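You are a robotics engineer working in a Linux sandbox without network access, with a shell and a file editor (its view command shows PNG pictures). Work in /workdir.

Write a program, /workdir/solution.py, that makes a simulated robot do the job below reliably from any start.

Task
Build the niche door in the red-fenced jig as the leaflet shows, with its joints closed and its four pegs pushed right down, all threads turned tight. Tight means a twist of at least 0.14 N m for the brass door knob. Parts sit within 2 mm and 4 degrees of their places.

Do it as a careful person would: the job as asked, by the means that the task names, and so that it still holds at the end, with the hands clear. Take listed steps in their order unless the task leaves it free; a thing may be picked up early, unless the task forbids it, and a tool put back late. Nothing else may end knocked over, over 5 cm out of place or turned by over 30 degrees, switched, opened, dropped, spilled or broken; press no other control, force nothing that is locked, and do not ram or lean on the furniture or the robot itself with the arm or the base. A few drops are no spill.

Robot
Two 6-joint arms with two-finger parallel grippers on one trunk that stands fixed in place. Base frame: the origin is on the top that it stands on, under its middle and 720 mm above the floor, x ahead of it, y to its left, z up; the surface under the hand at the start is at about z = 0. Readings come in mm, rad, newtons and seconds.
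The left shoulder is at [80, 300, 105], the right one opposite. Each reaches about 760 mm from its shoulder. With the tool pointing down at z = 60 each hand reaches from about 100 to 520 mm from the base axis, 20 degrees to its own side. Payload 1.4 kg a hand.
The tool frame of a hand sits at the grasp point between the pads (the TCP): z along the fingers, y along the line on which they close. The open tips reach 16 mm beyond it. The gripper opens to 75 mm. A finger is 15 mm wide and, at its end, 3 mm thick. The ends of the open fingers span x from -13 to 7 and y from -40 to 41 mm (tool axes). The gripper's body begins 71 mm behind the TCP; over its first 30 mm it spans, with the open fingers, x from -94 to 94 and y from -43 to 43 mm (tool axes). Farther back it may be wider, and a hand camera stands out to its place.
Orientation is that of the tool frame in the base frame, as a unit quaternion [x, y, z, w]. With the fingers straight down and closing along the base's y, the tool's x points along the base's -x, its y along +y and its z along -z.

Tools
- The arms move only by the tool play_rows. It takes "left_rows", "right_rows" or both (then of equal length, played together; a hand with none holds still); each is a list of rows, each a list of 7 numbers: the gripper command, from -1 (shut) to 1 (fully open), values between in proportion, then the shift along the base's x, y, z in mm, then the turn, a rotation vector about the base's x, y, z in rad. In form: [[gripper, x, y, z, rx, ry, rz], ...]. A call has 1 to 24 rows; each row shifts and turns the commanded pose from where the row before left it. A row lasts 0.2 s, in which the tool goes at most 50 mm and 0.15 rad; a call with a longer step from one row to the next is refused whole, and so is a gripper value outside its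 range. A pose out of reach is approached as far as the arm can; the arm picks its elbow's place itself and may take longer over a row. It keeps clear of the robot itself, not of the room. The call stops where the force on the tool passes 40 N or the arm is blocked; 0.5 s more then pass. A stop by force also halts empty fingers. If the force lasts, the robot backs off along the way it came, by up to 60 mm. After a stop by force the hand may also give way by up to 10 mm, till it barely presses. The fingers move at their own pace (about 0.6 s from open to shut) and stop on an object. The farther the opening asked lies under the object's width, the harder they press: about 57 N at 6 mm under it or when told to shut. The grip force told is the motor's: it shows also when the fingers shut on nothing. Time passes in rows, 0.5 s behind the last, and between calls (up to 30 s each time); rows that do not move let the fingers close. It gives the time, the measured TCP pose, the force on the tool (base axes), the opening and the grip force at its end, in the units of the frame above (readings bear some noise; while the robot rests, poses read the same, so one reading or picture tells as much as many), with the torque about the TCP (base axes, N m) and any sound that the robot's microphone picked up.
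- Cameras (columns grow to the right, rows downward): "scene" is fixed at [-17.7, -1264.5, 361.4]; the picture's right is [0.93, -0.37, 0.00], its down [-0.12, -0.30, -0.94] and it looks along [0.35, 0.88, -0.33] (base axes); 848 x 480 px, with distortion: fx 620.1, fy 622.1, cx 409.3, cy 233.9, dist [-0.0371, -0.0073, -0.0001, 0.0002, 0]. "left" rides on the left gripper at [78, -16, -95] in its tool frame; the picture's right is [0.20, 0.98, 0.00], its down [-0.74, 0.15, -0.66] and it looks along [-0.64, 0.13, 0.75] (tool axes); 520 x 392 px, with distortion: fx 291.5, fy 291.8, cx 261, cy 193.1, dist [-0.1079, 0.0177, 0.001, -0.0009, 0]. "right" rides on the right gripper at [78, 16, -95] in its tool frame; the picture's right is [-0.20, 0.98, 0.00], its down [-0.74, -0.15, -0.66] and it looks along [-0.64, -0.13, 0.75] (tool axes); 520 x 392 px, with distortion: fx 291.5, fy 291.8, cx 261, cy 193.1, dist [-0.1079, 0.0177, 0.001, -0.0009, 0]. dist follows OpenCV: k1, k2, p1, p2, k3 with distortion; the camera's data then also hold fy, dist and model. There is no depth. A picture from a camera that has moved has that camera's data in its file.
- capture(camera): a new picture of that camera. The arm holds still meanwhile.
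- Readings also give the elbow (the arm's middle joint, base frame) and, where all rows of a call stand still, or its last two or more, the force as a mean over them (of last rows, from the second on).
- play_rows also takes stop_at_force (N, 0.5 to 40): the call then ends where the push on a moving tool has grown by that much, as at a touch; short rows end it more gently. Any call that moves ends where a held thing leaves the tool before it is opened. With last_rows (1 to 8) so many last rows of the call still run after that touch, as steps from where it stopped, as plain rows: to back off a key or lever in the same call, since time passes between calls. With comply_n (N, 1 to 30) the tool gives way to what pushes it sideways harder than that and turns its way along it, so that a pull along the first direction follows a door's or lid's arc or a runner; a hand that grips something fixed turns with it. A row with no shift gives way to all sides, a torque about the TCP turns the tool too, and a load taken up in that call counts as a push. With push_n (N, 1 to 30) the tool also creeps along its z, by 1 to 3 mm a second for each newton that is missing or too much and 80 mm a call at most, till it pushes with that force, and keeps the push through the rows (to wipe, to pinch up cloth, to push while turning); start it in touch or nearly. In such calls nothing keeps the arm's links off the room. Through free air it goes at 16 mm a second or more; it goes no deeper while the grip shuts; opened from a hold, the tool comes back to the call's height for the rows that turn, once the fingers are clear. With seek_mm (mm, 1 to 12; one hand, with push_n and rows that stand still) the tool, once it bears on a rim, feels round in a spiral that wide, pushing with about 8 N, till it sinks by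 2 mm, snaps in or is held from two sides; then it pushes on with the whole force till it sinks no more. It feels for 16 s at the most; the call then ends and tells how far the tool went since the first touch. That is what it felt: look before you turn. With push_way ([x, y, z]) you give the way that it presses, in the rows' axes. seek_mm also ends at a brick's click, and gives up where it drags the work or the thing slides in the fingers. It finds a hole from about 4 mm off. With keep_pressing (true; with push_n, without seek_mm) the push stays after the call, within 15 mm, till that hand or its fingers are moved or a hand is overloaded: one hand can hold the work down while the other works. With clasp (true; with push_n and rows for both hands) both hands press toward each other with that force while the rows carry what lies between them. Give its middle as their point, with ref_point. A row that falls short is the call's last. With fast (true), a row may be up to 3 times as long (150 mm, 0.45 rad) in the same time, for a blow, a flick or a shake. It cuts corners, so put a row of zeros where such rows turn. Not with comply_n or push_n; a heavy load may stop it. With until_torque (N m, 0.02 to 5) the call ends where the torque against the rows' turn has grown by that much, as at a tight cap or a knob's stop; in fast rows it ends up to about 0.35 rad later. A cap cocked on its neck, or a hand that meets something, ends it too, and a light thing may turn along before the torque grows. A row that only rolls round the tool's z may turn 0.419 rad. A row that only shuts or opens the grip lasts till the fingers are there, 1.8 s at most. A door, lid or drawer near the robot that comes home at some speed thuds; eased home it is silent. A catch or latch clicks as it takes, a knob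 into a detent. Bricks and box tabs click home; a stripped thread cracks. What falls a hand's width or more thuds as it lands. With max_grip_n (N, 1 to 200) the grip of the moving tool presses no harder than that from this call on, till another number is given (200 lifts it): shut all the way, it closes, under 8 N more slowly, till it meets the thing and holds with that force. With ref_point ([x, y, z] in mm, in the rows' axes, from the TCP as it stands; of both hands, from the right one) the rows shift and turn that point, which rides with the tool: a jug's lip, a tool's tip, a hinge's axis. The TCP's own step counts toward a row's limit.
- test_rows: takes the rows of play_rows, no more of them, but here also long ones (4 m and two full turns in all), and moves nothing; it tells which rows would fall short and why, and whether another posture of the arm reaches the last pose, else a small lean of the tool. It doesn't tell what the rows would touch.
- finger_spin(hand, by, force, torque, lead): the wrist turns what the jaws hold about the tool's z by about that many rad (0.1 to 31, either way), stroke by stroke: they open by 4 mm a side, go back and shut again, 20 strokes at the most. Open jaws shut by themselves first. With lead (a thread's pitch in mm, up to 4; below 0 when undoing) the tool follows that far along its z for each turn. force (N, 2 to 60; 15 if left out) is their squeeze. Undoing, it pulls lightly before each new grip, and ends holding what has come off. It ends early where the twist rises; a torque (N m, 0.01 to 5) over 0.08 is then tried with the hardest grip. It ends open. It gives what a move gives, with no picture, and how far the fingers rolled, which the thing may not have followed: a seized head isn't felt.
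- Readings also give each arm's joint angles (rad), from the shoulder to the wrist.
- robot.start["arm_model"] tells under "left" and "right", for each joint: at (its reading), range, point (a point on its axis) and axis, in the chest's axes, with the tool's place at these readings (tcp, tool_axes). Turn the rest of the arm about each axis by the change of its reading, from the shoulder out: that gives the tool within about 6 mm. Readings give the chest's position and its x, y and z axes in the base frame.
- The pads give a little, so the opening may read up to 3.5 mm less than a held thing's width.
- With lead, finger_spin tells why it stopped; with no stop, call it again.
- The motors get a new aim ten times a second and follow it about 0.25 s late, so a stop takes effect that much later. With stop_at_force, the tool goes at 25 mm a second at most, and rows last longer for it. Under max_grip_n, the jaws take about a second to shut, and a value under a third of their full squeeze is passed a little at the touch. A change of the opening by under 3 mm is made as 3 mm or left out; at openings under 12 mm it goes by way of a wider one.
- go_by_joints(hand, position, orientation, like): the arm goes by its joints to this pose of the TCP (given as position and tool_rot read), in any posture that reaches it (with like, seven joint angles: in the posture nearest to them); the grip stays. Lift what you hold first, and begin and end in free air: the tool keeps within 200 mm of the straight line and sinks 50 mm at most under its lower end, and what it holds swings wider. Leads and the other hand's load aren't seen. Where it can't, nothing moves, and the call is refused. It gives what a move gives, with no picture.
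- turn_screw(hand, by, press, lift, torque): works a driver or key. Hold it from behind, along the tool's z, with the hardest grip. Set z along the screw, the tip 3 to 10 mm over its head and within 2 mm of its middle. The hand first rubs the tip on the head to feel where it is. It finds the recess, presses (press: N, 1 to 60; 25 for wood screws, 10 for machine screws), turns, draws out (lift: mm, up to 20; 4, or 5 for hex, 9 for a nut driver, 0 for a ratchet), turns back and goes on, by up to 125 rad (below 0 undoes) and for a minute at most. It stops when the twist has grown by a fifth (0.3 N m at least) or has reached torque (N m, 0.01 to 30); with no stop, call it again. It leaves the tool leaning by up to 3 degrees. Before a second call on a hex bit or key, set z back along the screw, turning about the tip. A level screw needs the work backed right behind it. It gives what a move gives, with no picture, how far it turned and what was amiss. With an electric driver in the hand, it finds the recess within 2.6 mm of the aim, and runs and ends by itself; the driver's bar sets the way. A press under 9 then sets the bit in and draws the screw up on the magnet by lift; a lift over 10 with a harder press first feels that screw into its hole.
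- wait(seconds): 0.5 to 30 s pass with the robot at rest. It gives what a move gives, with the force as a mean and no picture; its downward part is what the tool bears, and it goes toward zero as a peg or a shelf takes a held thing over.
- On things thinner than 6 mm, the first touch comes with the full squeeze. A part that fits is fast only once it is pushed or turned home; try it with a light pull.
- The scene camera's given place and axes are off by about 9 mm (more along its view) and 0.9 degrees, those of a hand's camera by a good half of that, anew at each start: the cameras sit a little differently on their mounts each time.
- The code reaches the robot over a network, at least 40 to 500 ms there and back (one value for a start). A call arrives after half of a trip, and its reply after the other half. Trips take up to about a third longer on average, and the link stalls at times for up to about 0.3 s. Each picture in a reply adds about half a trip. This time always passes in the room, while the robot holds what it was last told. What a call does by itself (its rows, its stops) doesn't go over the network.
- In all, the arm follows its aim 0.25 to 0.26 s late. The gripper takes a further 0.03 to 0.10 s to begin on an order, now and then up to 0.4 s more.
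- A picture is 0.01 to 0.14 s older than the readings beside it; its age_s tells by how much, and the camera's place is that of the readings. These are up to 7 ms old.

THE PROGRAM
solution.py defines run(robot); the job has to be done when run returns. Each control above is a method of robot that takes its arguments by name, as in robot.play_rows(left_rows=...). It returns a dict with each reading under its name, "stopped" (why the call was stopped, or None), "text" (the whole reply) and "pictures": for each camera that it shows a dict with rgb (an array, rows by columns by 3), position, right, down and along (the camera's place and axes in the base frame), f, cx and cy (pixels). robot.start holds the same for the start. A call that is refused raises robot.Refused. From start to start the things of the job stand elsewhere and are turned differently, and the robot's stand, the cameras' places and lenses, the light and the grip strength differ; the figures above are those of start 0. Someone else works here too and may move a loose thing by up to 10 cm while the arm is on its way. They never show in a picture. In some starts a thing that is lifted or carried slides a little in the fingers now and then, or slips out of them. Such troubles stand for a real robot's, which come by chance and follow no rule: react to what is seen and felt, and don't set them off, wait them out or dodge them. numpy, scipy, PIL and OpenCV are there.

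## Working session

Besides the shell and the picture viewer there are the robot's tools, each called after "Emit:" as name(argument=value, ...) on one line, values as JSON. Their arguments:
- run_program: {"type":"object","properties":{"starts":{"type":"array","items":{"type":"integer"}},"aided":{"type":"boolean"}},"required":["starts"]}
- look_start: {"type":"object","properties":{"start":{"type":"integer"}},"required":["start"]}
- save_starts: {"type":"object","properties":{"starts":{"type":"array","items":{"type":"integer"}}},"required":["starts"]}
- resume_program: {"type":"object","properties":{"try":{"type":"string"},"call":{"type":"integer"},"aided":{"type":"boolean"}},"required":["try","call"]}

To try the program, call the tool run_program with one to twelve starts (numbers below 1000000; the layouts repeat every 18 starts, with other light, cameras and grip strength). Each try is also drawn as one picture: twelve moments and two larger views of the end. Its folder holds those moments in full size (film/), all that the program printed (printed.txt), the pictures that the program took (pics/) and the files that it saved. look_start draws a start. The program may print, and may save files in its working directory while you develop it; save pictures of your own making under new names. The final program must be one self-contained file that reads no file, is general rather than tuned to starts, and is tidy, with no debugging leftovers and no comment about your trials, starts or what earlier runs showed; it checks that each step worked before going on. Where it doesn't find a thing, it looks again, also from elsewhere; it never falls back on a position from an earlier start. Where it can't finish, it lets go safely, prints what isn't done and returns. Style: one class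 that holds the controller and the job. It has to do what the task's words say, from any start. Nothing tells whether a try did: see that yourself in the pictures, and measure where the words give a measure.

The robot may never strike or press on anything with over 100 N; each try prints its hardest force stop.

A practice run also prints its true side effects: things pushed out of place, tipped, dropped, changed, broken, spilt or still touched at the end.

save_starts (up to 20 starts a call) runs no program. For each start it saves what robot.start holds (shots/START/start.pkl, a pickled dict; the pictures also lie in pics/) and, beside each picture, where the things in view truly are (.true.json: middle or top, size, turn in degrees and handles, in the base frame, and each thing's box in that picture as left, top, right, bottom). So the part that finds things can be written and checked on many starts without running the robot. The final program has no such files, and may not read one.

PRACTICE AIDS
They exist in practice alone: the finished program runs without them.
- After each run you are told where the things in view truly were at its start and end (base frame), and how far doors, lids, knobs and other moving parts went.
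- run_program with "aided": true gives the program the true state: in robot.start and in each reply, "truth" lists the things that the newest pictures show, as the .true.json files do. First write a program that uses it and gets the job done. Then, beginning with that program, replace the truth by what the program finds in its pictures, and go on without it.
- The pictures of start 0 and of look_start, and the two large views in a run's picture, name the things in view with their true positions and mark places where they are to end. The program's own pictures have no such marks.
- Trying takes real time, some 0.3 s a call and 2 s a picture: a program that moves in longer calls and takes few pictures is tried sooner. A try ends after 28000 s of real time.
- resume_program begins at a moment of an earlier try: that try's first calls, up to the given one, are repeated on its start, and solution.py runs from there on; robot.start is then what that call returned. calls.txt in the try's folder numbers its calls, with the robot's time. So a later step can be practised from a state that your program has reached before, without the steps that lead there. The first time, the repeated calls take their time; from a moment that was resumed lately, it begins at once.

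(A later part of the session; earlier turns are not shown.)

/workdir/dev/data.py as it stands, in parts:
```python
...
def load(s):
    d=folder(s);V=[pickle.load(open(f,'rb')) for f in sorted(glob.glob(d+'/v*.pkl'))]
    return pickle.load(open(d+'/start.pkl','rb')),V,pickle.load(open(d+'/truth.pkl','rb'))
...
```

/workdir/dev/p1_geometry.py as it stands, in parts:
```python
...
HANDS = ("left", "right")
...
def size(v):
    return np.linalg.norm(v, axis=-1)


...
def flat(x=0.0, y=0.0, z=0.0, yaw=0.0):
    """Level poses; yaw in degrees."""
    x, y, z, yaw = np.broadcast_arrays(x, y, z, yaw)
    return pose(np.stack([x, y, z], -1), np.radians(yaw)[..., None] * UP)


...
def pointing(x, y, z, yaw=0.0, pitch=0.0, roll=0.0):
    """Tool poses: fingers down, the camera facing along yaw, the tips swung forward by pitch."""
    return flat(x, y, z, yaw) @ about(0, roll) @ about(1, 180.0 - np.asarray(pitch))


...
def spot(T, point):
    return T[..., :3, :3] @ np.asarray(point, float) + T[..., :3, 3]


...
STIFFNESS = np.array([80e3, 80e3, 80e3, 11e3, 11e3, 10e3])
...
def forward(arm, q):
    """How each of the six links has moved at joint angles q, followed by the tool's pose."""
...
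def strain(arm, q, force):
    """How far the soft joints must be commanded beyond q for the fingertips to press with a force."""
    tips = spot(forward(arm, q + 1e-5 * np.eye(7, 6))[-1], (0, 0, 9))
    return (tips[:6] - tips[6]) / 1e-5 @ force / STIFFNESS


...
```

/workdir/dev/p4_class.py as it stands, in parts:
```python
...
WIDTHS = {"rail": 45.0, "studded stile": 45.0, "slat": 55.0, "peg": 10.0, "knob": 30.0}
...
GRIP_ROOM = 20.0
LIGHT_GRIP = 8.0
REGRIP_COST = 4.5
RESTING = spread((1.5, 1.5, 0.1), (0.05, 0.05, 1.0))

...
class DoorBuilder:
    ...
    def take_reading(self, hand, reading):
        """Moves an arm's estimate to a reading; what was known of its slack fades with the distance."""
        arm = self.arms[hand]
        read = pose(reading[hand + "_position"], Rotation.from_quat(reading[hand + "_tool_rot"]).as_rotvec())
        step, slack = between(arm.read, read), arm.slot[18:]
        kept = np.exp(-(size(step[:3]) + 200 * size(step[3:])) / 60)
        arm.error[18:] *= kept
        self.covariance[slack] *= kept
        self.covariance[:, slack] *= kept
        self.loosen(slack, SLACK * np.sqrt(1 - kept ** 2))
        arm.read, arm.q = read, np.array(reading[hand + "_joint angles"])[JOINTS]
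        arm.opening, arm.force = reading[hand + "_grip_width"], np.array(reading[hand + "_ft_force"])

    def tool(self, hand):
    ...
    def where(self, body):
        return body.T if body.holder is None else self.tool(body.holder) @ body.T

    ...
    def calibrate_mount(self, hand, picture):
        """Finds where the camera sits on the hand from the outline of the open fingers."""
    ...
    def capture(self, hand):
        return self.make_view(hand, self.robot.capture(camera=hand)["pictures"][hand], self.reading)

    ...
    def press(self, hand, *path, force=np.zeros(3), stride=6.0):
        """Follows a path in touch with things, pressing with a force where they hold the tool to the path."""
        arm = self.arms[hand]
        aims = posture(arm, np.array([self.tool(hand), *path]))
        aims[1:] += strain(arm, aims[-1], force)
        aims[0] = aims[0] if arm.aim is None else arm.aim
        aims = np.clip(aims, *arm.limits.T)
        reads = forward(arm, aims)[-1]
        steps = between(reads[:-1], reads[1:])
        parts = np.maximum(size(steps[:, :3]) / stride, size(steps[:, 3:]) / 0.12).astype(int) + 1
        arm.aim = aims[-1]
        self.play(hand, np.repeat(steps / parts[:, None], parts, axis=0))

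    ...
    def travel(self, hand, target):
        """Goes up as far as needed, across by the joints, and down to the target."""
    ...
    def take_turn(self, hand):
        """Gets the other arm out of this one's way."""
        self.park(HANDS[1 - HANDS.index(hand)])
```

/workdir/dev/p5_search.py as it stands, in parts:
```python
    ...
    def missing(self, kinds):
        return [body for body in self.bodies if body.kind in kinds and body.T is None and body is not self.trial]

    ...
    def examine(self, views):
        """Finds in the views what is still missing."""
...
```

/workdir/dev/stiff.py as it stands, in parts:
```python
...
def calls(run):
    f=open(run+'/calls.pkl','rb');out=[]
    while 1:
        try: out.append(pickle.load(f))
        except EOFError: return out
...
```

```bash
cd /workdir/dev; cat p7_job.py p8_pegs.py devbot.py build.sh; cat ../solution.py
```

```text
    # ---- sliding the boards together

    def door(self):
        """The door's frame: on the plate under the grooved stile's middle, with the jig's axes."""
        return self.grooved.T @ flat(yaw=180)

    def offset(self, part, place):
        """How far a part is from its place in the door: shift in the door's axes, then turn."""
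        return between(place, inv(self.door()) @ self.where(part))

    def review(self, hand, part):
        """Looks at the door after it was touched, which may have shifted its parts and bent the arm."""
        for body in self.known():
            if (body.fitted or body is part) and not body.holder:
                self.loosen(body.slot, spread((0.7, 1.5, 0), (0, 0, 0.4)))
        return self.look(hand, part, starts=4)

    def lay_down(self, parts, place, run, short, aside=0.0):
        """Lays one of the parts on the plate, run mm before its place, in a grip that reaches to short mm before it.

        Gives the slide that starts there. The grip is left light, so that the part lies flat.
        """
        plan = self.fetch(parts, np.array([[self.door() @ pose((0, -gap, 0)) @ place for gap in (run, short)]]))
        hand, part = plan.hand, plan.part
        self.travel(hand, self.tool_for(part, self.door() @ pose((aside, -run, 14)) @ place))
        self.check_hold(hand, part)
        self.settle(hand, self.tool_for(part, self.door() @ pose((aside, -run, 10)) @ place), within=1.2)
        self.look(hand)
        slide = Record(hand=hand, part=part, door=self.door(), home=place @ inv(part.T), place=place)
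        self.settle(hand, slide.door @ pose((aside, -run, 3)) @ slide.home)
        self.lean(slide, (aside, -run, 0), (0, 0, -2))
        self.play(hand, np.zeros((1, 6)), max_grip_n=LIGHT_GRIP)
        return slide

    def progress(self, slide):
        """Where the tool is, in the door's axes, from where it would be with the part at its place."""
        return between(slide.home, inv(slide.door) @ self.tool(slide.hand))[:3]

    def lean(self, slide, offset, force, yaw=0.0, stride=6.0):
        """Sends the tool to an offset from the slide's end, pressing with a force; both are in the door's axes."""
        self.press(slide.hand, moved(slide.door @ pose(offset) @ slide.home, np.r_[0, 0, 0, np.radians(yaw) * UP]),
                   force=slide.door[:3, :3] @ force, stride=stride)
        self.debug(f"  lean {np.round(offset, 1)} {np.round(force, 1)} {yaw}", between(slide.home, inv(slide.door) @ self.tool(slide.hand)), True)

    def advance(self, slide, goal, sideways=0.0, aside=0.0):
        """Slides on in short pushes; tells whether the part got to the goal."""
        push = 1.5
        while push < 6:
            before = self.progress(slide)[1]
            self.lean(slide, (aside, min(before + 16, goal), 0), (sideways, push, -2))
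            if self.progress(slide)[1] > goal - 2:
                return True
            push += 2 * (self.progress(slide)[1] < before + 3)
        return False

    def feel_in(self, slide, goal):
        """Slides on, swaying from side to side wherever the part catches; tells whether it got to the goal."""
        for sway in (2, -2, 3, -3, 4, -4, 5, -5):
            if self.advance(slide, goal):
                return True
            caught = self.progress(slide)[1]
            self.lean(slide, (0, caught, 0), (0, 1, -2))
            self.lean(slide, (sway / 2, caught, 0), (sway, 2, -2))
        return False

    def leave(self, slide, room):
        """Lets go of the part where it is and lifts the hand."""
        here = self.progress(slide) * [1, 1, 0]
        self.lean(slide, here, (0, 0, 0))
        self.let_go(slide.hand, slide.part, PLATE_TOP, room)

    def slide_rail(self, rails, place):
        """Leads the tenon into the stile's groove, along it to the mortise, and home."""
        out = np.sign(place[0, 3])
        slide = self.lay_down(rails, place, 42, 0, -3.5 * out)
        self.advance(slide, -27, aside=-2.5 * out)
        for sideways in (3, 4.5, 6):
            here = self.progress(slide)[1]
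            self.lean(slide, (0, here, 0), (sideways * out, 0, -2), yaw=-sideways * out / 1.5)
            self.lean(slide, (0, here + 4, 0), (sideways * out / 2, 3, -2), yaw=-sideways * out / 3)
            if self.advance(slide, 0, sideways=out):
                self.lean(slide, (0, 0, 0), (2 * out, 6, -2))
                break
        self.leave(slide, 12)
        here = self.progress(slide)[1]
        self.lean(slide, (7 * out, here, 1), (2 * out, 0, 0))
        self.lean(slide, (out, here, 1), (0, 0, 0))
        self.glide(slide.hand, slide.door @ pose((out, here, 45)) @ slide.home, stride=10.0)
        self.review(slide.hand, slide.part)
        self.debug("left at", self.offset(slide.part, place))
        return slide.part

    def slide_board(self, boards, place, run, short):
        """Slides a slat or the studded stile in, as far as the leading finger has room."""
        slide = self.lay_down(boards, place, run, short)
        self.feel_in(slide, -short)
        self.leave(slide, 7)
        self.glide(slide.hand, slide.door @ pose(self.progress(slide) * [1, 1, 0] + 35 * UP) @ slide.home, stride=10.0)
        self.review(slide.hand, slide.part)
        self.debug("left at", self.offset(slide.part, place))
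        return slide.part

    def stance(self, points, yaws, heights):
        """The hand and the tool's axes that bring the shut fingertips most easily to all of these points."""
        yaw, pitch = combinations(yaws, [0, 10, 20, 28])
        axes = pointing(0, 0, 0, yaw, pitch) @ pose((0, 0, -9))
        axes[:, 2, 3] = tip_depth(pitch)
        tools = pose(points)[:, None] @ axes
        costs = np.array([self.effort(hand, tools, 0, heights).max(0) + pitch / 15 for hand in HANDS])
        if not np.isfinite(costs.min()):
            raise RuntimeError("a place on the door cannot be reached")
        hand, choice = np.unravel_index(costs.argmin(), costs.shape)
        return HANDS[hand], axes[choice]

    def push_home(self, part, place, back, push=10.0):
        """Pushes a part toward the grooved stile with the shut fingertips, which stand back mm behind its middle."""
        door, gap = self.door(), self.offset(part, place)[1]
        tip = place[:3, 3] + [0, -back, 3]
        hand, axes = self.stance(carry(door, [tip + [0, gap - 8, 0], tip - [0, 4, 0]]),
                                 heading(door) + np.array([0, 180]), self.heights(part))
        slide = Record(hand=hand, part=part, door=door, home=inv(door) @ pose(spot(door, tip)) @ axes)
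        self.take_turn(hand)
        self.arms[hand].grip = -0.97
        self.travel(hand, door @ pose((0, gap - 9, 18)) @ slide.home)
        self.look(hand)
        self.settle(hand, door @ pose((0, gap - 9, 0)) @ slide.home, within=1.5)
        for force in (1.5, 4, push):
            while True:
                before = self.progress(slide)[1]
                self.lean(slide, (0, min(before + 16, 0), 0), (0, force, 0))
                if not before + 3 < self.progress(slide)[1] < -3:
                    break
        reached = min(self.progress(slide)[1], 0)
        self.lean(slide, (0, reached - 6, 0), (0, 0, 0))
        self.glide(hand, door @ pose((0, reached - 8, 50)) @ slide.home)
        self.assume(part, door @ pose((0, reached, 0)) @ place, spread((1, 3, 0.1), (0.05, 0.05, 1)))
        self.review(hand, part)
        self.debug("pushed to", self.offset(part, place))

    def debug(self, what, step, quiet=False):
        (self.say if quiet else self.tell)(what, np.r_[step[:3], np.degrees(step[3:])].round(1))

    # ---- pegs and knob

    def bring_over(self, parts, place, hover, upright=False):
        """Holds one of the round parts hover mm over its place; gives the slide that leads down to it."""
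        turns = place @ flat(yaw=np.arange(0, 360, 15))
        plan = self.fetch(parts, self.door() @ np.stack([moved(turns, hover * UP), turns], 1), upright)
        hand, part, place = plan.hand, plan.part, turns[plan.goal]
        self.travel(hand, self.tool_for(part, self.door() @ moved(place, (hover + 12) * UP)))
        self.debug("held", between(part.T, part.T), True)
        before = part.T
        self.check_hold(hand, part)
        self.debug("hold", between(before, part.T))
        for _ in range(2):
            self.settle(hand, self.tool_for(part, self.door() @ moved(place, hover * UP)), within=0.7)
            self.look(hand)
        self.debug("hover", self.offset(part, place))
        return Record(hand=hand, part=part, door=self.door(), home=place @ inv(part.T), place=place)

    def sink(self, slide, rim, goal, aim=np.zeros(3)):
        """Lowers a part lightly from the rim to the goal, rubbing it to and fro where it stays; tells if it got there."""
        self.settle(slide.hand, slide.door @ pose(aim + (rim + 2) * UP) @ slide.home, within=0.8)
        self.lean(slide, aim + (rim - 2.5) * UP, (0, 0, 0), stride=3.0)
        centre = aim
        for stroke in range(14):
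            before = self.progress(slide)
            self.lean(slide, before * [1, 1, 0] + (before[2] - 3 * (before[2] < rim - 4)) * UP, (0, 0, -2.5), stride=3.0)
            depth = self.progress(slide)[2]
            if depth < goal:
                return True
            if depth < rim - 4:
                centre = self.progress(slide) * [1, 1, 0]
            if depth > before[2] - 1.5:
                way = spot(flat(yaw=stroke * 67.5), (1, 0, 0))
                for side, reach in ((1, 1), (-1, 1), (1, 0)):
                    self.lean(slide, centre + side * way * reach + depth * UP,
                              side * way * (0.8 + reach * (0.6 + stroke / 14)) - 2.5 * UP, stride=3.0)
                    if self.progress(slide)[2] < depth - 2:
                        break
        return False
"""dev subclass: logging, overlays, checkpoints, truth-based finding"""
import sys,os,time,json,traceback,copy
from dbg import *
import door
class Proxy:
    def __init__(s,robot,bot=None): s.r=robot;s.n=0;s.log=open('log.txt','a',buffering=1);s.truth={}
    def __getattr__(s,name):
        f=getattr(s.r,name)
        if name in('start','Refused'): return f
        def call(**k):
            r=f(**k);s.n+=1
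            o={a:b for a,b in k.items() if not a.endswith('_rows')};h=k.get('hand') or k.get('camera') or('left' if 'left_rows' in k else 'right')
            if name=='play_rows':
                R=np.array(k[h+'_rows']);d=R[:,1:].sum(0);d[3:]*=57.3
                s.log.write(f"#{s.n} t{r['clock']:.1f} {h[0]} n{len(R)} g{R[-1,0]:.2f} d{d} {o or ''} -> {np.array(r[h+'_position'])} F{np.array(r[h+'_ft_force'])} w{r[h+'_grip_width']} {r['stopped'] or ''}\n")
            elif name!='capture': s.log.write(f"#{s.n} {name} {o} {r['text'][:600]}\n")
            s.last=r
            if name!='capture': pickle.dump((s.n,name,k,{a:b for a,b in r.items() if a not in('pictures','truth')}),open('calls.pkl','ab'))
            if r.get('truth'): s.lasttruth=r['truth']
            return r
        return call
def truth_pose(t):
    k=t['name'];c=t['centre'];z=t['foot_top_z'][0]
    if 'leaflet' in k: return flat(c[0],c[1],0,t['yaw']+90)@pose((-96,0,0))
    return flat(c[0],c[1],z,t['yaw']+(0 if 'rail' in k or 'peg' in k or 'knob' in k else 90)+(180 if 'stile' in k and 0 else 0))
class Dev(DoorBuilder):
    def __init__(s,robot):
        super().__init__(Proxy(robot));s.np=0
    def say(s,*a): s.robot.log.write(' '.join(map(str,a))+'\n')
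    def tell(s,*a): s.say(*a);print(*a)
    def accept(s,fit): super().accept(fit);s.lastfit=fit
    def fit(s,view,bodies,starts=1,guess=None):
        f=super().fit(view,bodies,starts,guess);s.tried=f
        if f is not None and (f.shares.min()<.5): s.say('      weak',[(b.kind,int(c),round(float(x),2)) for b,c,x in zip(f.bodies,f.counts,f.shares) if x<.5])
        return f
    def capture(s,hand):
        v=super().capture(hand);s.np+=1;v.n=s.robot.n
        pickle.dump((hand,v.lens,{k:x for k,x in v.reading.items() if k.startswith(hand)}),open(f'v{v.n:03d}.pkl','wb'));return v
    def study(s,view,starts=1):
        s.lastfit=s.tried=None;s.take_reading(view.hand,view.reading);T0=s.tool(view.hand);out=super().study(view,starts);f=s.lastfit or s.tried
        n=getattr(view,'n',0);cv2.imwrite(f'o{n:03d}.jpg',overlay(view,f,1.5)[:,:,::-1])
        if s.lastfit: pickle.dump((f.poses,[b.kind for b in f.bodies],f.shares,view.free>0,[(b.kind,s.where(b)) for b in s.known() if not any(b is x for x in f.bodies)]),open(f'f{n:03d}.pkl','wb'))
        s.say(f'#{n} look',view.hand[0],'dtool',dsix(T0,s.tool(view.hand)),[(b.kind[:4],int(c),round(float(x),2)) for b,c,x in zip(f.bodies,f.counts,f.shares)] if s.lastfit else 'NOFIT')
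        return out
    def rel(s,body): return six(inv(s.jig.T)@s.where(body))
    def plan(s,*a,**k):
        t=time.time();p=super().plan(*a,**k)
        if p: s.say('plan',p.part.kind,six(p.part.T)[[0,1,5]],p.hand,'cost',round(p.cost,1),'goal',p.goal,'rest',None if p.rest is None else six(p.rest)[[0,1,2,5]],'take',six(p.way@p.hold@about(1,180)),round(time.time()-t,1),'s')
        return p
    def checkpoint(s,name):
        d={k:v for k,v in s.__dict__.items() if k not in('robot','lastfit','tried')};pickle.dump((s.robot.n,d),open(f'cp_{name}.pkl','wb'));s.say('checkpoint',name,'call',s.robot.n)
    @classmethod
    def resume(cls,robot,path):
        s=cls.__new__(cls);n,d=pickle.load(open(path,'rb'));s.__dict__.update(d);s.robot=Proxy(robot);s.robot.n=n
        for b in s.bodies:
            if b.kind in SHAPES: b.shape=SHAPES[b.kind]
        for a in s.arms.values(): a.aim=None
        s.note({**robot.start,'stopped':None});return s
    def truth_survey(s,start):
        T={}
        for c in('scene','left','right'):
            for t in json.load(open(f'/workdir/shots/{start%18}/pics/000_{c}.true.json'))['things']: T[t['name'],tuple(t['centre'])]=t
        for h in HANDS: s.calibrate_mount(h,s.robot.start['pictures'][h])
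        for t in T.values():
            b=next(b for b in s.bodies if b.T is None and b.kind.split()[0] in t['name'])
            s.assume(b,truth_pose(t),spread((2,2,.1),(.05,.05,1)))
        s.assume(s.jig,s.grooved.T@flat(0,0,-12,0),spread((.5,.5,0),(0,0,.2)));s.grooved.T=s.jig.T@flat(0,0,12,180)
        y=s.jig.T[1,3]
        for h in HANDS:
            arm=s.arms[h];s.take_turn(h)
            for dy in(0,-150):
                az=np.degrees(np.arctan2(y+dy-arm.base[1],280));d=np.hypot(y+dy-arm.base[1],280)
                s.travel(h,flat(*arm.base,az)@pointing(np.clip(d-30,200,400),0,130,0,15));s.study(s.capture(h),10)
    def search(s,part):
        s.tell('search',part.kind);T=[t for t in s.robot.lasttruth if part.kind.split()[0] in t['name']]
        others=[b for b in s.known() if b.kind==part.kind and b is not part]
        T=[t for t in T if all(size(b.T[:2,3]-t['centre'][:2])>15 for b in others)]
        t=min(T,key=lambda t:size(part.T[:2,3]-t['centre'][:2]));s.assume(part,truth_pose(t),spread((2,2,.1),(.05,.05,1)))
def start_number(): return int(os.getcwd().split('start')[-1].split('_')[0])
#!/bin/sh
cd /workdir/dev; cat p[0-9]_*.py > door.py; python -c "import door"
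import sys
sys.path.insert(0,'/workdir/dev')
from devbot import *
def run(robot):
    b=Dev(robot);truth={}
    pickle.dump({k:v for k,v in robot.start.items()},open('start.pkl','wb'))
    ok=[b.calibrate_mount(h,robot.start['pictures'][h]) for h in HANDS]
    b.arms['right'].grip=-0.97;b.park('right');b.arms['left'].grip=-0.97
    for h in HANDS:
        arm=b.arms[h];s=1 if h=='left' else -1
        for (r,z,p),azs in(((220,180,8),(87,52,17,-17,-52)),((280,200,17),(-65,-35,0,35,70,100)),((170,140,0),(-70,-35,0,35,70,100)[::-1])):
            for az in azs:
                try: b.travel(h,flat(*arm.base,s*az)@pointing(r,0,z,0,p))
                except RuntimeError as e: print(h,r,az,e)
                v=b.capture(h)
                for t in b.robot.lasttruth: truth[t['name'],tuple(t['centre'])]=t
        b.park(h)
    pickle.dump(list(truth.values()),open('truth.pkl','wb'));print(ok,len(truth))
```

```bash
cd /workdir/dev; cat t3.py data.py t4.py show.py dbg.py layouts.py sheet.py; ls ../runs
```

```text
from data import *
import time,multiprocessing as mp
VERB=os.environ.get('V')
class B(DoorBuilder):
    def debug_guess(s,g,b):
        if VERB: print('   guess',g.kind,'%.2f'%g.score,'v',g.view.i,six(g.poses[0])[[0,1,2,5]].round(),'->',b.kind,'%.0f'%b.support,six(b.T).round())
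def report(b,T):
    out=[]
    if b.jig.T is None: return 'NOJIG'
    A=truth_pose([t for t in T if 'grooved' in t['name']][0])@flat(0,0,-12)@inv(b.jig.T);worst=0
    for p in b.bodies:
        if p.kind not in SHAPES or p is b.trial or p.kind=='jig' or p is b.grooved: continue
        if p.T is None: out.append('no '+p.kind);continue
        P=A@p.T;c=spot(P,(0,0,18)) if p.kind=='peg' else P[:3,3]
        pos=lambda t:np.array(t['centre'][:2]) if p.kind!='leaflet' else truth_pose(t)[:2,3]
        t=min((t for t in T if kind(t)==p.kind),key=lambda t:size(pos(t)-c[:2]));d=size(pos(t)-c[:2]);a=0 if p.kind in ROUND else wrap(heading(P)-heading(truth_pose(t)))
        if p.kind=='peg' and abs(c[2]-t['centre'][2])>2: out.append('pegz %.0f %.0f'%(c[2],t['centre'][2]))
        if d>5 or abs(a)>3: out.append('%s %.0f %.0f'%(p.kind,d,a))
        else: worst=max(worst,d)
    return '%.1f %s %s'%(worst,[a.anchored for a in b.arms.values()],out)
def job(s):
    b,V,T=offline(s,B);t0=time.time();o=[]
    for i,v in enumerate(V): v.i=i
    for top in(11,17):
        b.examine([v for v in V if v.i%17<top]);o.append(report(b,T)+' %.0fs'%(time.time()-t0))
        if not b.missing(SHAPES): break
    print(s,' || '.join(o),flush=True)
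if __name__=='__main__':
    S=list(map(int,sys.argv[1:])) or range(18,36)
    mp.Pool(2).map(job,S,1) if len(S)>1 else job(S[0])
import glob,pickle
from devbot import *
from layouts import kind
def folder(s): return sorted(glob.glob(f'/workdir/runs/0[12]*_start{s}'))[0]
def load(s):
    d=folder(s);V=[pickle.load(open(f,'rb')) for f in sorted(glob.glob(d+'/v*.pkl'))]
    return pickle.load(open(d+'/start.pkl','rb')),V,pickle.load(open(d+'/truth.pkl','rb'))
class Fake:
    def __init__(s,st): s.start=st
def offline(s,cls=DoorBuilder):
    st,V,T=load(s);b=cls(Fake(st))
    for h in HANDS: b.calibrate_mount(h,st['pictures'][h])
    return b,[b.make_view(h,l,r) for h,l,r in V],T
def with_truth(b,T):
    for t in T:
        p=next(p for p in b.bodies if p.T is None and p.kind.split()[0] in t['name'])
        b.assume(p,truth_pose(t),spread((.5,.5,.1),(.05,.05,.5)))
    b.assume(b.jig,b.grooved.T@flat(0,0,-12,0),spread((.5,.5,0),(0,0,.2)));b.grooved.T=b.jig.T@flat(0,0,12,180)
from data import *
import multiprocessing as mp
def job(s):
    b,V,T=offline(s);b.examine([v for v in V if v.i<11] if 0 else V)
    pickle.dump({k:v for k,v in b.__dict__.items() if k!='robot'},open(f'/workdir/out/b{s}.pkl','wb'))
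def state(s):
    b,V,T=offline(s);b.__dict__.update(pickle.load(open(f'/workdir/out/b{s}.pkl','rb')))
    for p in b.bodies:
        if p.kind in SHAPES: p.shape=SHAPES[p.kind]
    return b,V,T
def truthed(s):
    b,V,T=offline(s);with_truth(b,T)
    for h in HANDS: b.find_jig([v for v in V if v.hand==h])
    for v in V: b.revisit(v)
    for v in sorted(V,key=lambda v:size(v.camera[:2,3]-b.jig.T[:2,3])): b.study(v,2)
    pickle.dump({k:v for k,v in b.__dict__.items() if k!='robot'},open(f'/workdir/out/b{s}.pkl','wb'))
if __name__=='__main__': mp.Pool(2).map(truthed,range(18,36),1)
import sys,glob,cv2,numpy as np
d=glob.glob(f'/workdir/runs/{int(sys.argv[1]):03d}_start{sys.argv[2]}*')[0];ims=[]
for n in sys.argv[3:]:
    im=cv2.imread(f'{d}/o{int(n):03d}.jpg').copy();cv2.putText(im,n,(5,25),0,.9,(0,255,255),2);ims.append(im)
c=min(2,len(ims)) if len(ims)<5 else 3
if c==3: ims=[cv2.resize(i,(520,392),interpolation=cv2.INTER_AREA) for i in ims]
while len(ims)%c: ims.append(ims[0]*0)
cv2.imwrite('/workdir/out/a.png',np.vstack([np.hstack(ims[i:i+c]) for i in range(0,len(ims),c)]))
import numpy as np,cv2,pickle
from door import *
np.set_printoptions(precision=2,suppress=True,linewidth=170)
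def overlay(view,fit,s=2):
    im=cv2.resize(view.lens['rgb'],None,fx=s,fy=s,interpolation=cv2.INTER_CUBIC)
    if fit is not None:
        for (u,v),g in zip(pixels(view.lens,fit.xy),fit.good):
            cv2.circle(im,(int(((u+.5)*s-.5)*8),int(((v+.5)*s-.5)*8)),7,(0,255,0) if g else (255,0,255),-1,cv2.LINE_AA,3)
    return im[::-1,::-1]
def save(ims,f='/workdir/out/a.png',cols=2):
    ims=list(ims)
    while len(ims)%cols: ims.append(ims[0]*0)
    cv2.imwrite(f,np.vstack([np.hstack(ims[i:i+cols]) for i in range(0,len(ims),cols)])[:,:,::-1])
def six(T):
    r=Rotation.from_matrix(T[:3,:3]).as_euler('xyz',degrees=True);return np.r_[T[:3,3],r]
def dsix(A,B):
    d=between(A,B);d[3:]=np.degrees(d[3:]);return d
import json,pickle
from devbot import *
def things(s):
    T={}
    for c in('scene','left','right'):
        for t in json.load(open(f'/workdir/shots/{s%18}/pics/000_{c}.true.json'))['things']: T[t['name'],tuple(t['centre'])]=t
    return list(T.values())
def kind(t): return next(k for k in('grooved stile','studded stile','rail','slat','peg','knob','leaflet') if k.split()[0] in t['name'])
if __name__=='__main__':
    ims=[]
    for s in range(18):
        im=np.full((200,480,3),255,np.uint8);P=lambda p:(np.c_[240-p[:,1]/4,190-p[:,0]/4]).astype(np.int32)
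        st=pickle.load(open(f'/workdir/shots/{s}/start.pkl','rb'))
        for t in things(s):
            k=kind(t);T=truth_pose(t)
            if k=='grooved stile':
                for so in SHAPES['jig'].solids: cv2.fillConvexPoly(im,cv2.convexHull(P(carry(T@flat(0,0,-12),so.corners))),tuple(COLOURS[so.material]))
            for so in SHAPES[k].solids: cv2.fillConvexPoly(im,cv2.convexHull(P(carry(T,so.corners))),tuple(COLOURS[so.material]) if k!='leaflet' else (200,200,220))
        for h in HANDS:
            cv2.circle(im,tuple(P(np.array([[60,300 if h=='left' else -300]]))[0]),10,(0,0,0),-1)
            cv2.circle(im,tuple(P(np.array([st[h+'_position']]))[0]),5,(255,0,255),1)
        cv2.putText(im,str(s),(5,20),0,.6,(0,0,0),1);cv2.rectangle(im,(0,0),(479,199),(0,0,0));ims.append(im)
    save(ims,cols=3)
import sys,glob
from dbg import *
d=sys.argv[1];fs=sorted(glob.glob(d+'/v*.pkl'));a,b=int(sys.argv[2]),int(sys.argv[3]);ims=[]
for i,f in list(enumerate(fs))[a:b]:
    im=cv2.resize(pickle.load(open(f,'rb'))[1]['rgb'][::-1,::-1].copy(),(312,235),interpolation=cv2.INTER_AREA);cv2.putText(im,str(i),(5,20),0,.6,(255,255,0),2);ims.append(im)
save(ims,cols=6)
002_start1
003_start0
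004_start0
004_start2
004_start3
004_start6
005_start9
006_start0
007_start0
008_start0
009_start0
010_start0
011_start0
012_start0
013_start0
014_start0
015_start0
016_start0
017_start0
018_start0
019_start18
019_start21
020_start19
020_start20
020_start22
020_start23
020_start24
020_start25
020_start26
020_start27
021_start28
021_start29
021_start30
021_start31
021_start32
021_start33
021_start34
021_start35
```

```bash
cd /workdir/dev; ./build.sh; export OMP_NUM_THREADS=1 OPENBLAS_NUM_THREADS=1; cp door.py /tmp/door_t3.py; (python t3.py > ../out/t3.txt 2>&1 &) ; sleep 2; python layouts.py; ls ../start0/pics
```

```text
000_left.json
000_left.png
000_right.json
000_right.png
000_scene.json
000_scene.png
```

View /workdir/start0/pics/000_scene.png

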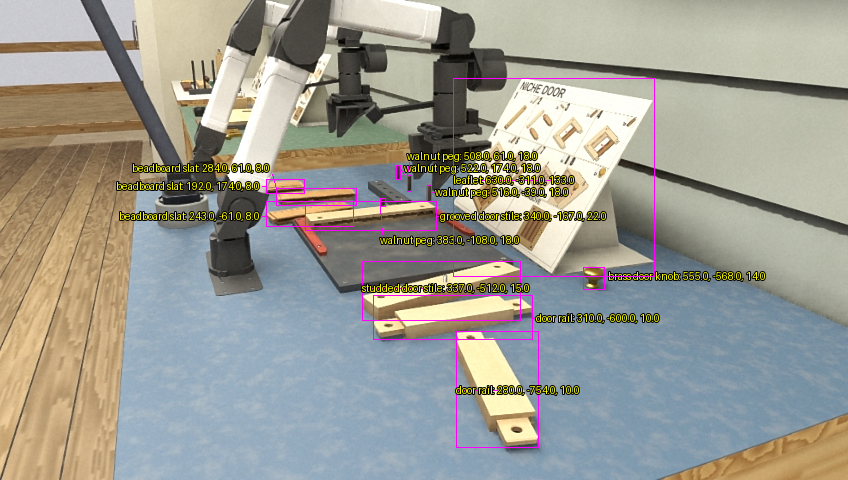

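View /workdir/out/a.png

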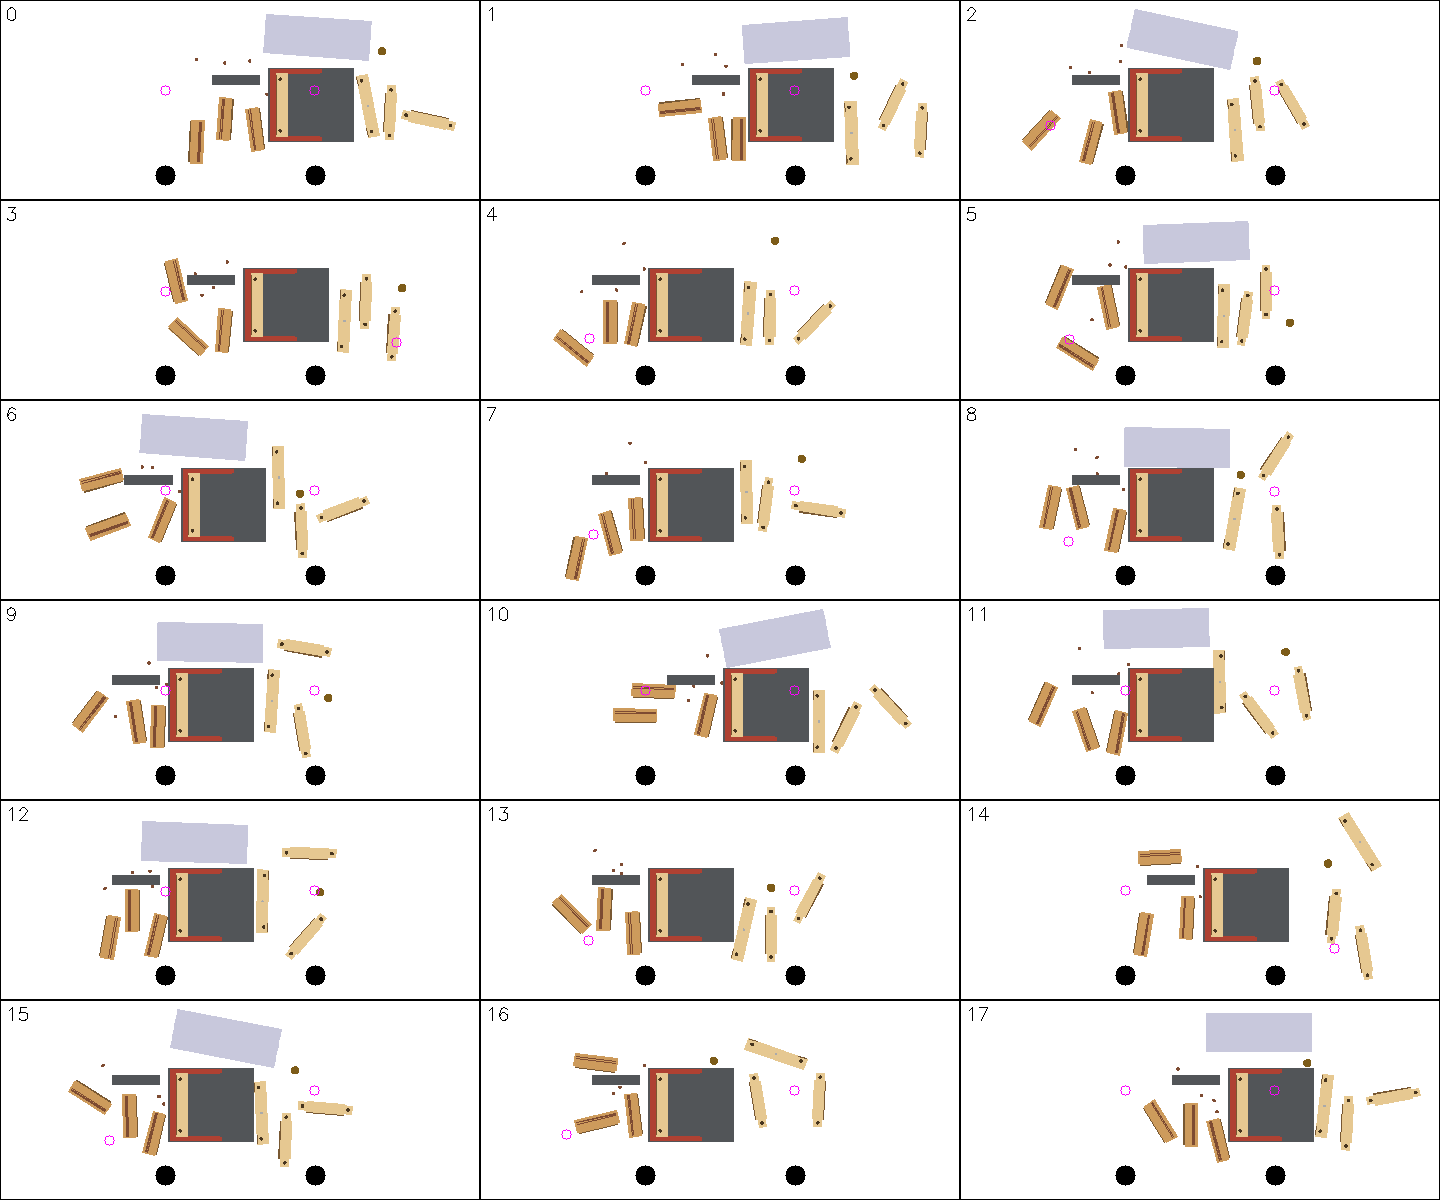

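```bash
cd /workdir/dev; cat t7.py t8.py; ls ../out/*.pkl | head -30; grep -v "^#.*look" ../runs/018_start0/log.txt | tail -40 | cut -c1-330; cat ../runs/018_start0/printed.txt | tail -20; ls ../runs/018_start0 | head -30
```

```text
from t3 import *
import door
door.PF=1
ims=[]
class C(B):
    def weigh(s,kind,T,origin,w):
        r=super().weigh(kind,T,origin,w)
        if kind=='leaflet' and r.support>0:
            s.assume(s.trial,r.T,doubt_of(kind,8))
            for v in([origin]+w+w)[:4]:
                s.take_reading(v.hand,v.reading);f=s.fit(v,[s.trial],2);im=overlay(v,f,.9).copy();cv2.putText(im,'v%d %.2f'%(v.i,f.shares[0] if f else 0),(5,20),0,.6,(255,255,0),2);ims.append(im)
            s.trial.T=None
        return r
    def discover(s,views,kinds):
        if 'leaflet' in kinds: super().discover(views,kinds)
for s in(22,23,27):
    b,V,T=offline(s,C)
    for i,v in enumerate(V): v.i=i
    b.examine([v for v in V if v.i%17<11])
save(ims,cols=4)
from t3 import *
class C(B):
    def fit(s,view,bodies,starts=1,guess=None):
        f=super().fit(view,bodies,starts,guess)
        if guess is not None: s.o.append('v%d %s %s s%.0f'%((view.i,f.shares,f.counts,f.surprise) if f else (view.i,0,0,0)))
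        return f
def job(s):
    b,V,T=offline(s,C);b.o=[]
    for i,v in enumerate(V): v.i=i
    for h in HANDS:
        W=[v for v in V if v.i%17<11 and v.hand==h];G=[]
        for v in W: b.revisit(v);v.unexplained=v.free;G+=[g.score for g in footprint_guesses(v,'jig')]
        b.o.append(np.array(sorted(G)[::-1][:4]));b.o.append(b.find_jig(W))
    print(s,*b.o,flush=True)
if __name__=='__main__': mp.Pool(2).map(job,range(18,36),1)
../out/b18.pkl
../out/b19.pkl
../out/b20.pkl
../out/b21.pkl
../out/b22.pkl
../out/b23.pkl
../out/b24.pkl
../out/b25.pkl
../out/b26.pkl
../out/b27.pkl
../out/b28.pkl
../out/b29.pkl
../out/b30.pkl
../out/b31.pkl
../out/b32.pkl
../out/b33.pkl
../out/b34.pkl
../out/b35.pkl
../out/cal18.pkl
../out/cal19.pkl
../out/cal20.pkl
../out/cal21.pkl
../out/cal22.pkl
../out/cal23.pkl
../out/cal24.pkl
../out/cal25.pkl
../out/cal26.pkl
../out/cal27.pkl
../out/cal28.pkl
../out/cal29.pkl
#330 finger_spin {'hand': 'right', 'by': 25, 'force': 15, 'torque': 0.2, 'lead': 1.0} clock: 768.7
left_position: [106.1, 495.5, 129.9]
left_tool_rot: [-0.643, 0.766, 0.013, 0.017]
left_ft_force: [0.6, 0.3, -0.2]
left_mean force: [-0.03, 0.2, -0.05]
left_torque: [0.03, 0.03, -0.01]
left_grip_width: 75.0
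left_grip_force: 0.1
left_joint angles: [-1.351, -0.143, 0.0, 1.932, 1.309, 1.571, 0.047]
left_elbow: [56.0, 283.0, 366.0]
right_position: [336.4, -357.8, 46.8]
right_tool_rot: [0.296, 0.955, -0.007, -0.03]
right_ft_force: [-0.4, -0.4, -0.2]
right_mean force: [-0.37, -0.17, 0.24]
right_torque: [-0.02, 0.01, 0.0]
right_grip_width: 75.0
right_grip_force: 0.1
right_joint angles: [-
clock: 768.7 left_position: [106.1, 495.5, 129.9] left_tool_rot: [-0.643, 0.766, 0.013, 0.017] left_ft_force: [0.6, 0.3, -0.2] left_mean force: [-0.03, 0.2, -0.05] left_torque: [0.03, 0.03, -0.01] left_grip_width: 75.0 left_grip_force: 0.1 left_joint angles: [-1.351, -0.143, 0.0, 1.932, 1.309, 1.571, 0.047] left_elbow: [56.0, 28
[{'name': 'brass door knob', 'centre': [340.0, -364.0, 46.0], 'size': [30.0, 30.0, 28.0], 'yaw': -17.0, 'tilt': 0, 'foot_top_z': [32.0, 60.0]}]
#332 finger_spin {'hand': 'right', 'by': 25, 'force': 15, 'torque': 0.2, 'lead': 1.0} clock: 783.5
left_position: [106.1, 495.5, 129.9]
left_tool_rot: [-0.643, 0.766, 0.013, 0.017]
left_ft_force: [-0.8, -0.1, -0.5]
left_mean force: [-0.01, -0.19, 0.33]
left_torque: [0.01, -0.03, 0.02]
left_grip_width: 75.0
left_grip_force: 0.1
left_joint angles: [-1.351, -0.143, 0.0, 1.932, 1.309, 1.571, 0.047]
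left_elbow: [56.0, 283.0, 366.0]
right_position: [335.6, -363.9, 44.7]
right_tool_rot: [0.223, 0.974, -0.006, -0.03]
right_ft_force: [0.2, -0.2, 0.6]
right_mean force: [0.0, 0.17, -0.19]
right_torque: [0.0, -0.03, 0.03]
right_grip_width: 72.2
right_grip_force: 0.1
right_joint angles: [-0
clock: 783.5 left_position: [106.1, 495.5, 129.9] left_tool_rot: [-0.643, 0.766, 0.013, 0.017] left_ft_force: [-0.8, -0.1, -0.5] left_mean force: [-0.01, -0.19, 0.33] left_torque: [0.01, -0.03, 0.02] left_grip_width: 75.0 left_grip_force: 0.1 left_joint angles: [-1.351, -0.143, 0.0, 1.932, 1.309, 1.571, 0.047] left_elbow: [56.0,
[{'name': 'brass door knob', 'centre': [338.0, -367.0, 46.0], 'size': [30.0, 30.0, 28.0], 'yaw': -18.0, 'tilt': 0, 'foot_top_z': [32.0, 60.0]}]
search knob
hold [0. 0. 0. 0. 0. 0.]
hover [-0.1  0.6 15.   0.1 -0.1  0.2]
[-1.58  0.07  8.82] [ 0.4 -0.2 -0.6]
[-1.38  0.28  8.64] [ 0.3 -0.7  0.9]
(2, 0, 0) [0.56 0.12 5.33]
(-2, 0, 0) [-4.11 -0.09  5.73]
(0, 2, 0) [-2.11  1.76  5.4 ]
(0, -2, 0) [-1.83 -3.65  5.38]
(0, 0, 0) [-1.34 -1.42  5.43]
clock: 554.1 left_position: [106.1, 495.5, 129.8] left_tool_rot: [-0.643, 0.766, 0.013, 0.017] left_ft_force: [-0.6, -0.4, 0.5] left_mean force: [0.04, -0.19, 0.05] left_torque: [-0.02, 0.0, 0.0] left_grip_width: 75.0 left_grip_force: 0.0 left_joint angles: [-1.351, -0.143, 0.0, 1.932, 1.309, 1.571, 0.047] left_elbow: [56.0, 283.0, 366.0] right_position: [335.8, -363.2, 48.6] right_tool_rot: [0.81, 0.586, -0.023, -0. [-5.43 -4.6  -4.07]
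[{'name': 'brass door knob', 'centre': [338.0, -366.0, 50.0], 'size': [30.0, 30.0, 28.0], 'yaw': 118.0, 'tilt': 0, 'foot_top_z': [36.0, 64.0]}]
clock: 618.9 left_position: [106.1, 495.5, 129.8] left_tool_rot: [-0.643, 0.766, 0.013, 0.017] left_ft_force: [0.5, 0.3, 0.2] left_mean force: [0.02, -0.04, 0.09] left_torque: [-0.04, 0.01, 0.01] left_grip_width: 75.0 left_grip_force: 0.1 left_joint angles: [-1.351, -0.143, 0.0, 1.932, 1.309, 1.571, 0.047] left_elbow: [56.0, 283.0, 366.0] right_position: [336.1, -361.0, 44.5] right_tool_rot: [0.88, 0.474, -0.03, -0.0 [-4.89 -1.99 -7.69]
[{'name': 'brass door knob', 'centre': [338.0, -368.0, 48.0], 'size': [30.0, 30.0, 28.0], 'yaw': -66.0, 'tilt': 0, 'foot_top_z': [34.0, 62.0]}]
clock: 685.8 left_position: [106.1, 495.5, 129.8] left_tool_rot: [-0.643, 0.766, 0.013, 0.017] left_ft_force: [-0.3, -0.9, 0.1] left_mean force: [-0.1, 0.08, 0.15] left_torque: [-0.03, 0.02, 0.01] left_grip_width: 75.0 left_grip_force: 0.1 left_joint angles: [-1.351, -0.143, 0.0, 1.932, 1.309, 1.571, 0.047] left_elbow: [56.0, 283.0, 366.0] right_position: [336.3, -363.9, 44.8] right_tool_rot: [0.816, 0.577, -0.027, - [-4.91 -5.25 -7.87]
[{'name': 'brass door knob', 'centre': [338.0, -365.0, 47.0], 'size': [30.0, 30.0, 28.0], 'yaw': -52.0, 'tilt': 0, 'foot_top_z': [33.0, 61.0]}]
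clock: 768.7 left_position: [106.1, 495.5, 129.9] left_tool_rot: [-0.643, 0.766, 0.013, 0.017] left_ft_force: [0.6, 0.3, -0.2] left_mean force: [-0.03, 0.2, -0.05] left_torque: [0.03, 0.03, -0.01] left_grip_width: 75.0 left_grip_force: 0.1 left_joint angles: [-1.351, -0.143, 0.0, 1.932, 1.309, 1.571, 0.047] left_elbow: [56.0, 283.0, 366.0] right_position: [336.4, -357.8, 46.8] right_tool_rot: [0.296, 0.955, -0.007, - [-4.48  0.63 -8.61]
[{'name': 'brass door knob', 'centre': [340.0, -364.0, 46.0], 'size': [30.0, 30.0, 28.0], 'yaw': -17.0, 'tilt': 0, 'foot_top_z': [32.0, 60.0]}]
clock: 783.5 left_position: [106.1, 495.5, 129.9] left_tool_rot: [-0.643, 0.766, 0.013, 0.017] left_ft_force: [-0.8, -0.1, -0.5] left_mean force: [-0.01, -0.19, 0.33] left_torque: [0.01, -0.03, 0.02] left_grip_width: 75.0 left_grip_force: 0.1 left_joint angles: [-1.351, -0.143, 0.0, 1.932, 1.309, 1.571, 0.047] left_elbow: [56.0, 283.0, 366.0] right_position: [335.6, -363.9, 44.7] right_tool_rot: [0.223, 0.974, -0.006 [ -5.15  -5.54 -10.93]
[{'name': 'brass door knob', 'centre': [338.0, -367.0, 46.0], 'size': [30.0, 30.0, 28.0], 'yaw': -18.0, 'tilt': 0, 'foot_top_z': [32.0, 60.0]}]
calls.pkl
calls.txt
cp_knob.pkl
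f258.pkl
f265.pkl
f272.pkl
f274.pkl
f282.pkl
f290.pkl
f292.pkl
f295.pkl
f298.pkl
f302.pkl
f307.pkl
f311.pkl
f312.pkl
f323.pkl
film
film.png
log.txt
o256.jpg
o258.jpg
o262.jpg
o265.jpg
o269.jpg
o272.jpg
o274.jpg
o282.jpg
o290.jpg
o292.jpg
```

```bash
cd /workdir/dev; cat ../out/t3.txt; python - <<'E'
import re
def sub(f,a,b,n=1):
    s=open(f).read();assert s.count(a)>=1,(f,a);open(f,'w').write(s.replace(a,b) if n==0 else s.replace(a,b,n))
# per-posture strain
sub('p1_geometry.py','''    tips = spot(forward(arm, q + 1e-5 * np.eye(7, 6))[-1], (0, 0, 9))
    return (tips[:6] - tips[6]) / 1e-5 @ force / STIFFNESS''','''    tips = spot(forward(arm, q[:, None] + 1e-5 * np.eye(7, 6))[-1], (0, 0, 9))
    return (tips[:, :6] - tips[:, 6:]) / 1e-5 @ force / STIFFNESS''')
sub('p4_class.py','aims[1:] += strain(arm, aims[-1], force)','aims[1:] += strain(arm, aims[1:], force)')
sub('p4_class.py','''LIGHT_GRIP = 8.0
''','''LIGHT_GRIP = 8.0
SHUT = -0.97
''')
sub('p4_class.py','''RESTING = spread''','''# Where the cameras look from, about each arm's base: radius, height, pitch, and bearings toward the arm's own side.
RINGS = [(220, 180, 8, (87, 52, 17, -17, -52)), (280, 200, 17, (-65, -35, 0, 35, 70, 100)),
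         (170, 140, 0, (100, 70, 35, 0, -35, -70))]
RESTING = spread''')
sub('p7_job.py','self.arms[hand].grip = -0.97','self.arms[hand].grip = SHUT')
sub('p4_class.py','''        arm.opening, arm.force = reading[hand + "_grip_width"], np.array(reading[hand + "_ft_force"])''',
'''        arm.opening, arm.force = reading[hand + "_grip_width"], np.array(reading[hand + "_ft_force"])
        arm.torque = np.array(reading[hand + "_torque"])''')
open('p5_search.py','a').write('''
    def vantages(self, rings, shift=0):
        return [(hand, flat(*self.arms[hand].base, side * (bearing + shift)) @ pointing(radius, 0, height, 0, pitch))
                for hand, side in zip(HANDS, (1, -1)) for radius, height, pitch, bearings in rings for bearing in bearings]

    def tour(self, vantages):
        views = []
        for hand, T in vantages:
            self.take_turn(hand)
            self.arms[hand].grip = SHUT
            self.travel(hand, T)
            views.append(self.capture(hand))
        self.examine(views)

    def survey(self):
        """Calibrates the cameras and looks round until the jig and all parts are found."""
        for hand in HANDS:
            self.calibrate_mount(hand, self.robot.start["pictures"][hand])
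        for rings, shift in ((RINGS[:2], 0), (RINGS[2:], 0), (RINGS, -15)):
            self.tour(self.vantages(rings, shift))
            if not self.missing(SHAPES) and all(arm.anchored for arm in self.arms.values()):
                return
        if self.missing(["jig", *WIDTHS]):
            raise RuntimeError("not found: " + ", ".join(body.kind for body in self.missing(SHAPES)))

    def search(self, part):
        """Finds a part anew, looking first around where it was."""
        last, part.T, part.holder = self.where(part)[:2, 3], None, None
        for shift in (0, -15):
            vantages = self.vantages(RINGS, shift)
            order = np.argsort([size(spot(T, (-130, 0, 0))[:2] - last) for _, T in vantages])
            for batch in np.split(order, [4, 12]):
                self.tour([vantages[k] for k in sorted(batch)])
                if part.T is not None:
                    return
        raise RuntimeError(f"a {part.kind} is lost")
''')
E
grep -n "stopped\|until_torque" ../runs/018_start0/calls.txt | head; python - <<'E'
import sys;sys.path.insert(0,'/workdir/dev')
import pickle
f=open('/workdir/runs/018_start0/calls.pkl','rb')
while 1:
    try: n,name,k,r=pickle.load(f)
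    except EOFError: break
    if name=='finger_spin': print(n,r['stopped'],'|',r['text'].split('chest')[-1][-330:].replace('\n',' '))
E
```

```text
19 1.5 [True, True] [] 36s
18 2.9 [True, True] [] 36s
20 2.0 [True, True] [] 35s
21 1.5 [True, True] [] 39s
22 2.0 [True, True] [] 31s
23 2.7 [True, True] [] 36s
24 1.7 [True, True] [] 34s
25 1.7 [True, True] [] 33s
324 None |  axes: [[1.0, 0.0, 0.0], [0.0, 1.0, 0.0], [0.0, 0.0, 1.0]] fingers rolled: 9.25 strokes: 4
326 None |  axes: [[1.0, 0.0, 0.0], [0.0, 1.0, 0.0], [0.0, 0.0, 1.0]] fingers rolled: 9.599 strokes: 4
328 None |  axes: [[1.0, 0.0, 0.0], [0.0, 1.0, 0.0], [0.0, 0.0, 1.0]] fingers rolled: 6.109 strokes: 3
330 None |  axes: [[1.0, 0.0, 0.0], [0.0, 1.0, 0.0], [0.0, 0.0, 1.0]] fingers rolled: 5.044 strokes: 4
332 the twist at the wrist rose to the torque asked for |  axes: [[1.0, 0.0, 0.0], [0.0, 1.0, 0.0], [0.0, 0.0, 1.0]] fingers rolled: 0.017 strokes: 2 stopped: the twist at the wrist rose to the torque asked for
```

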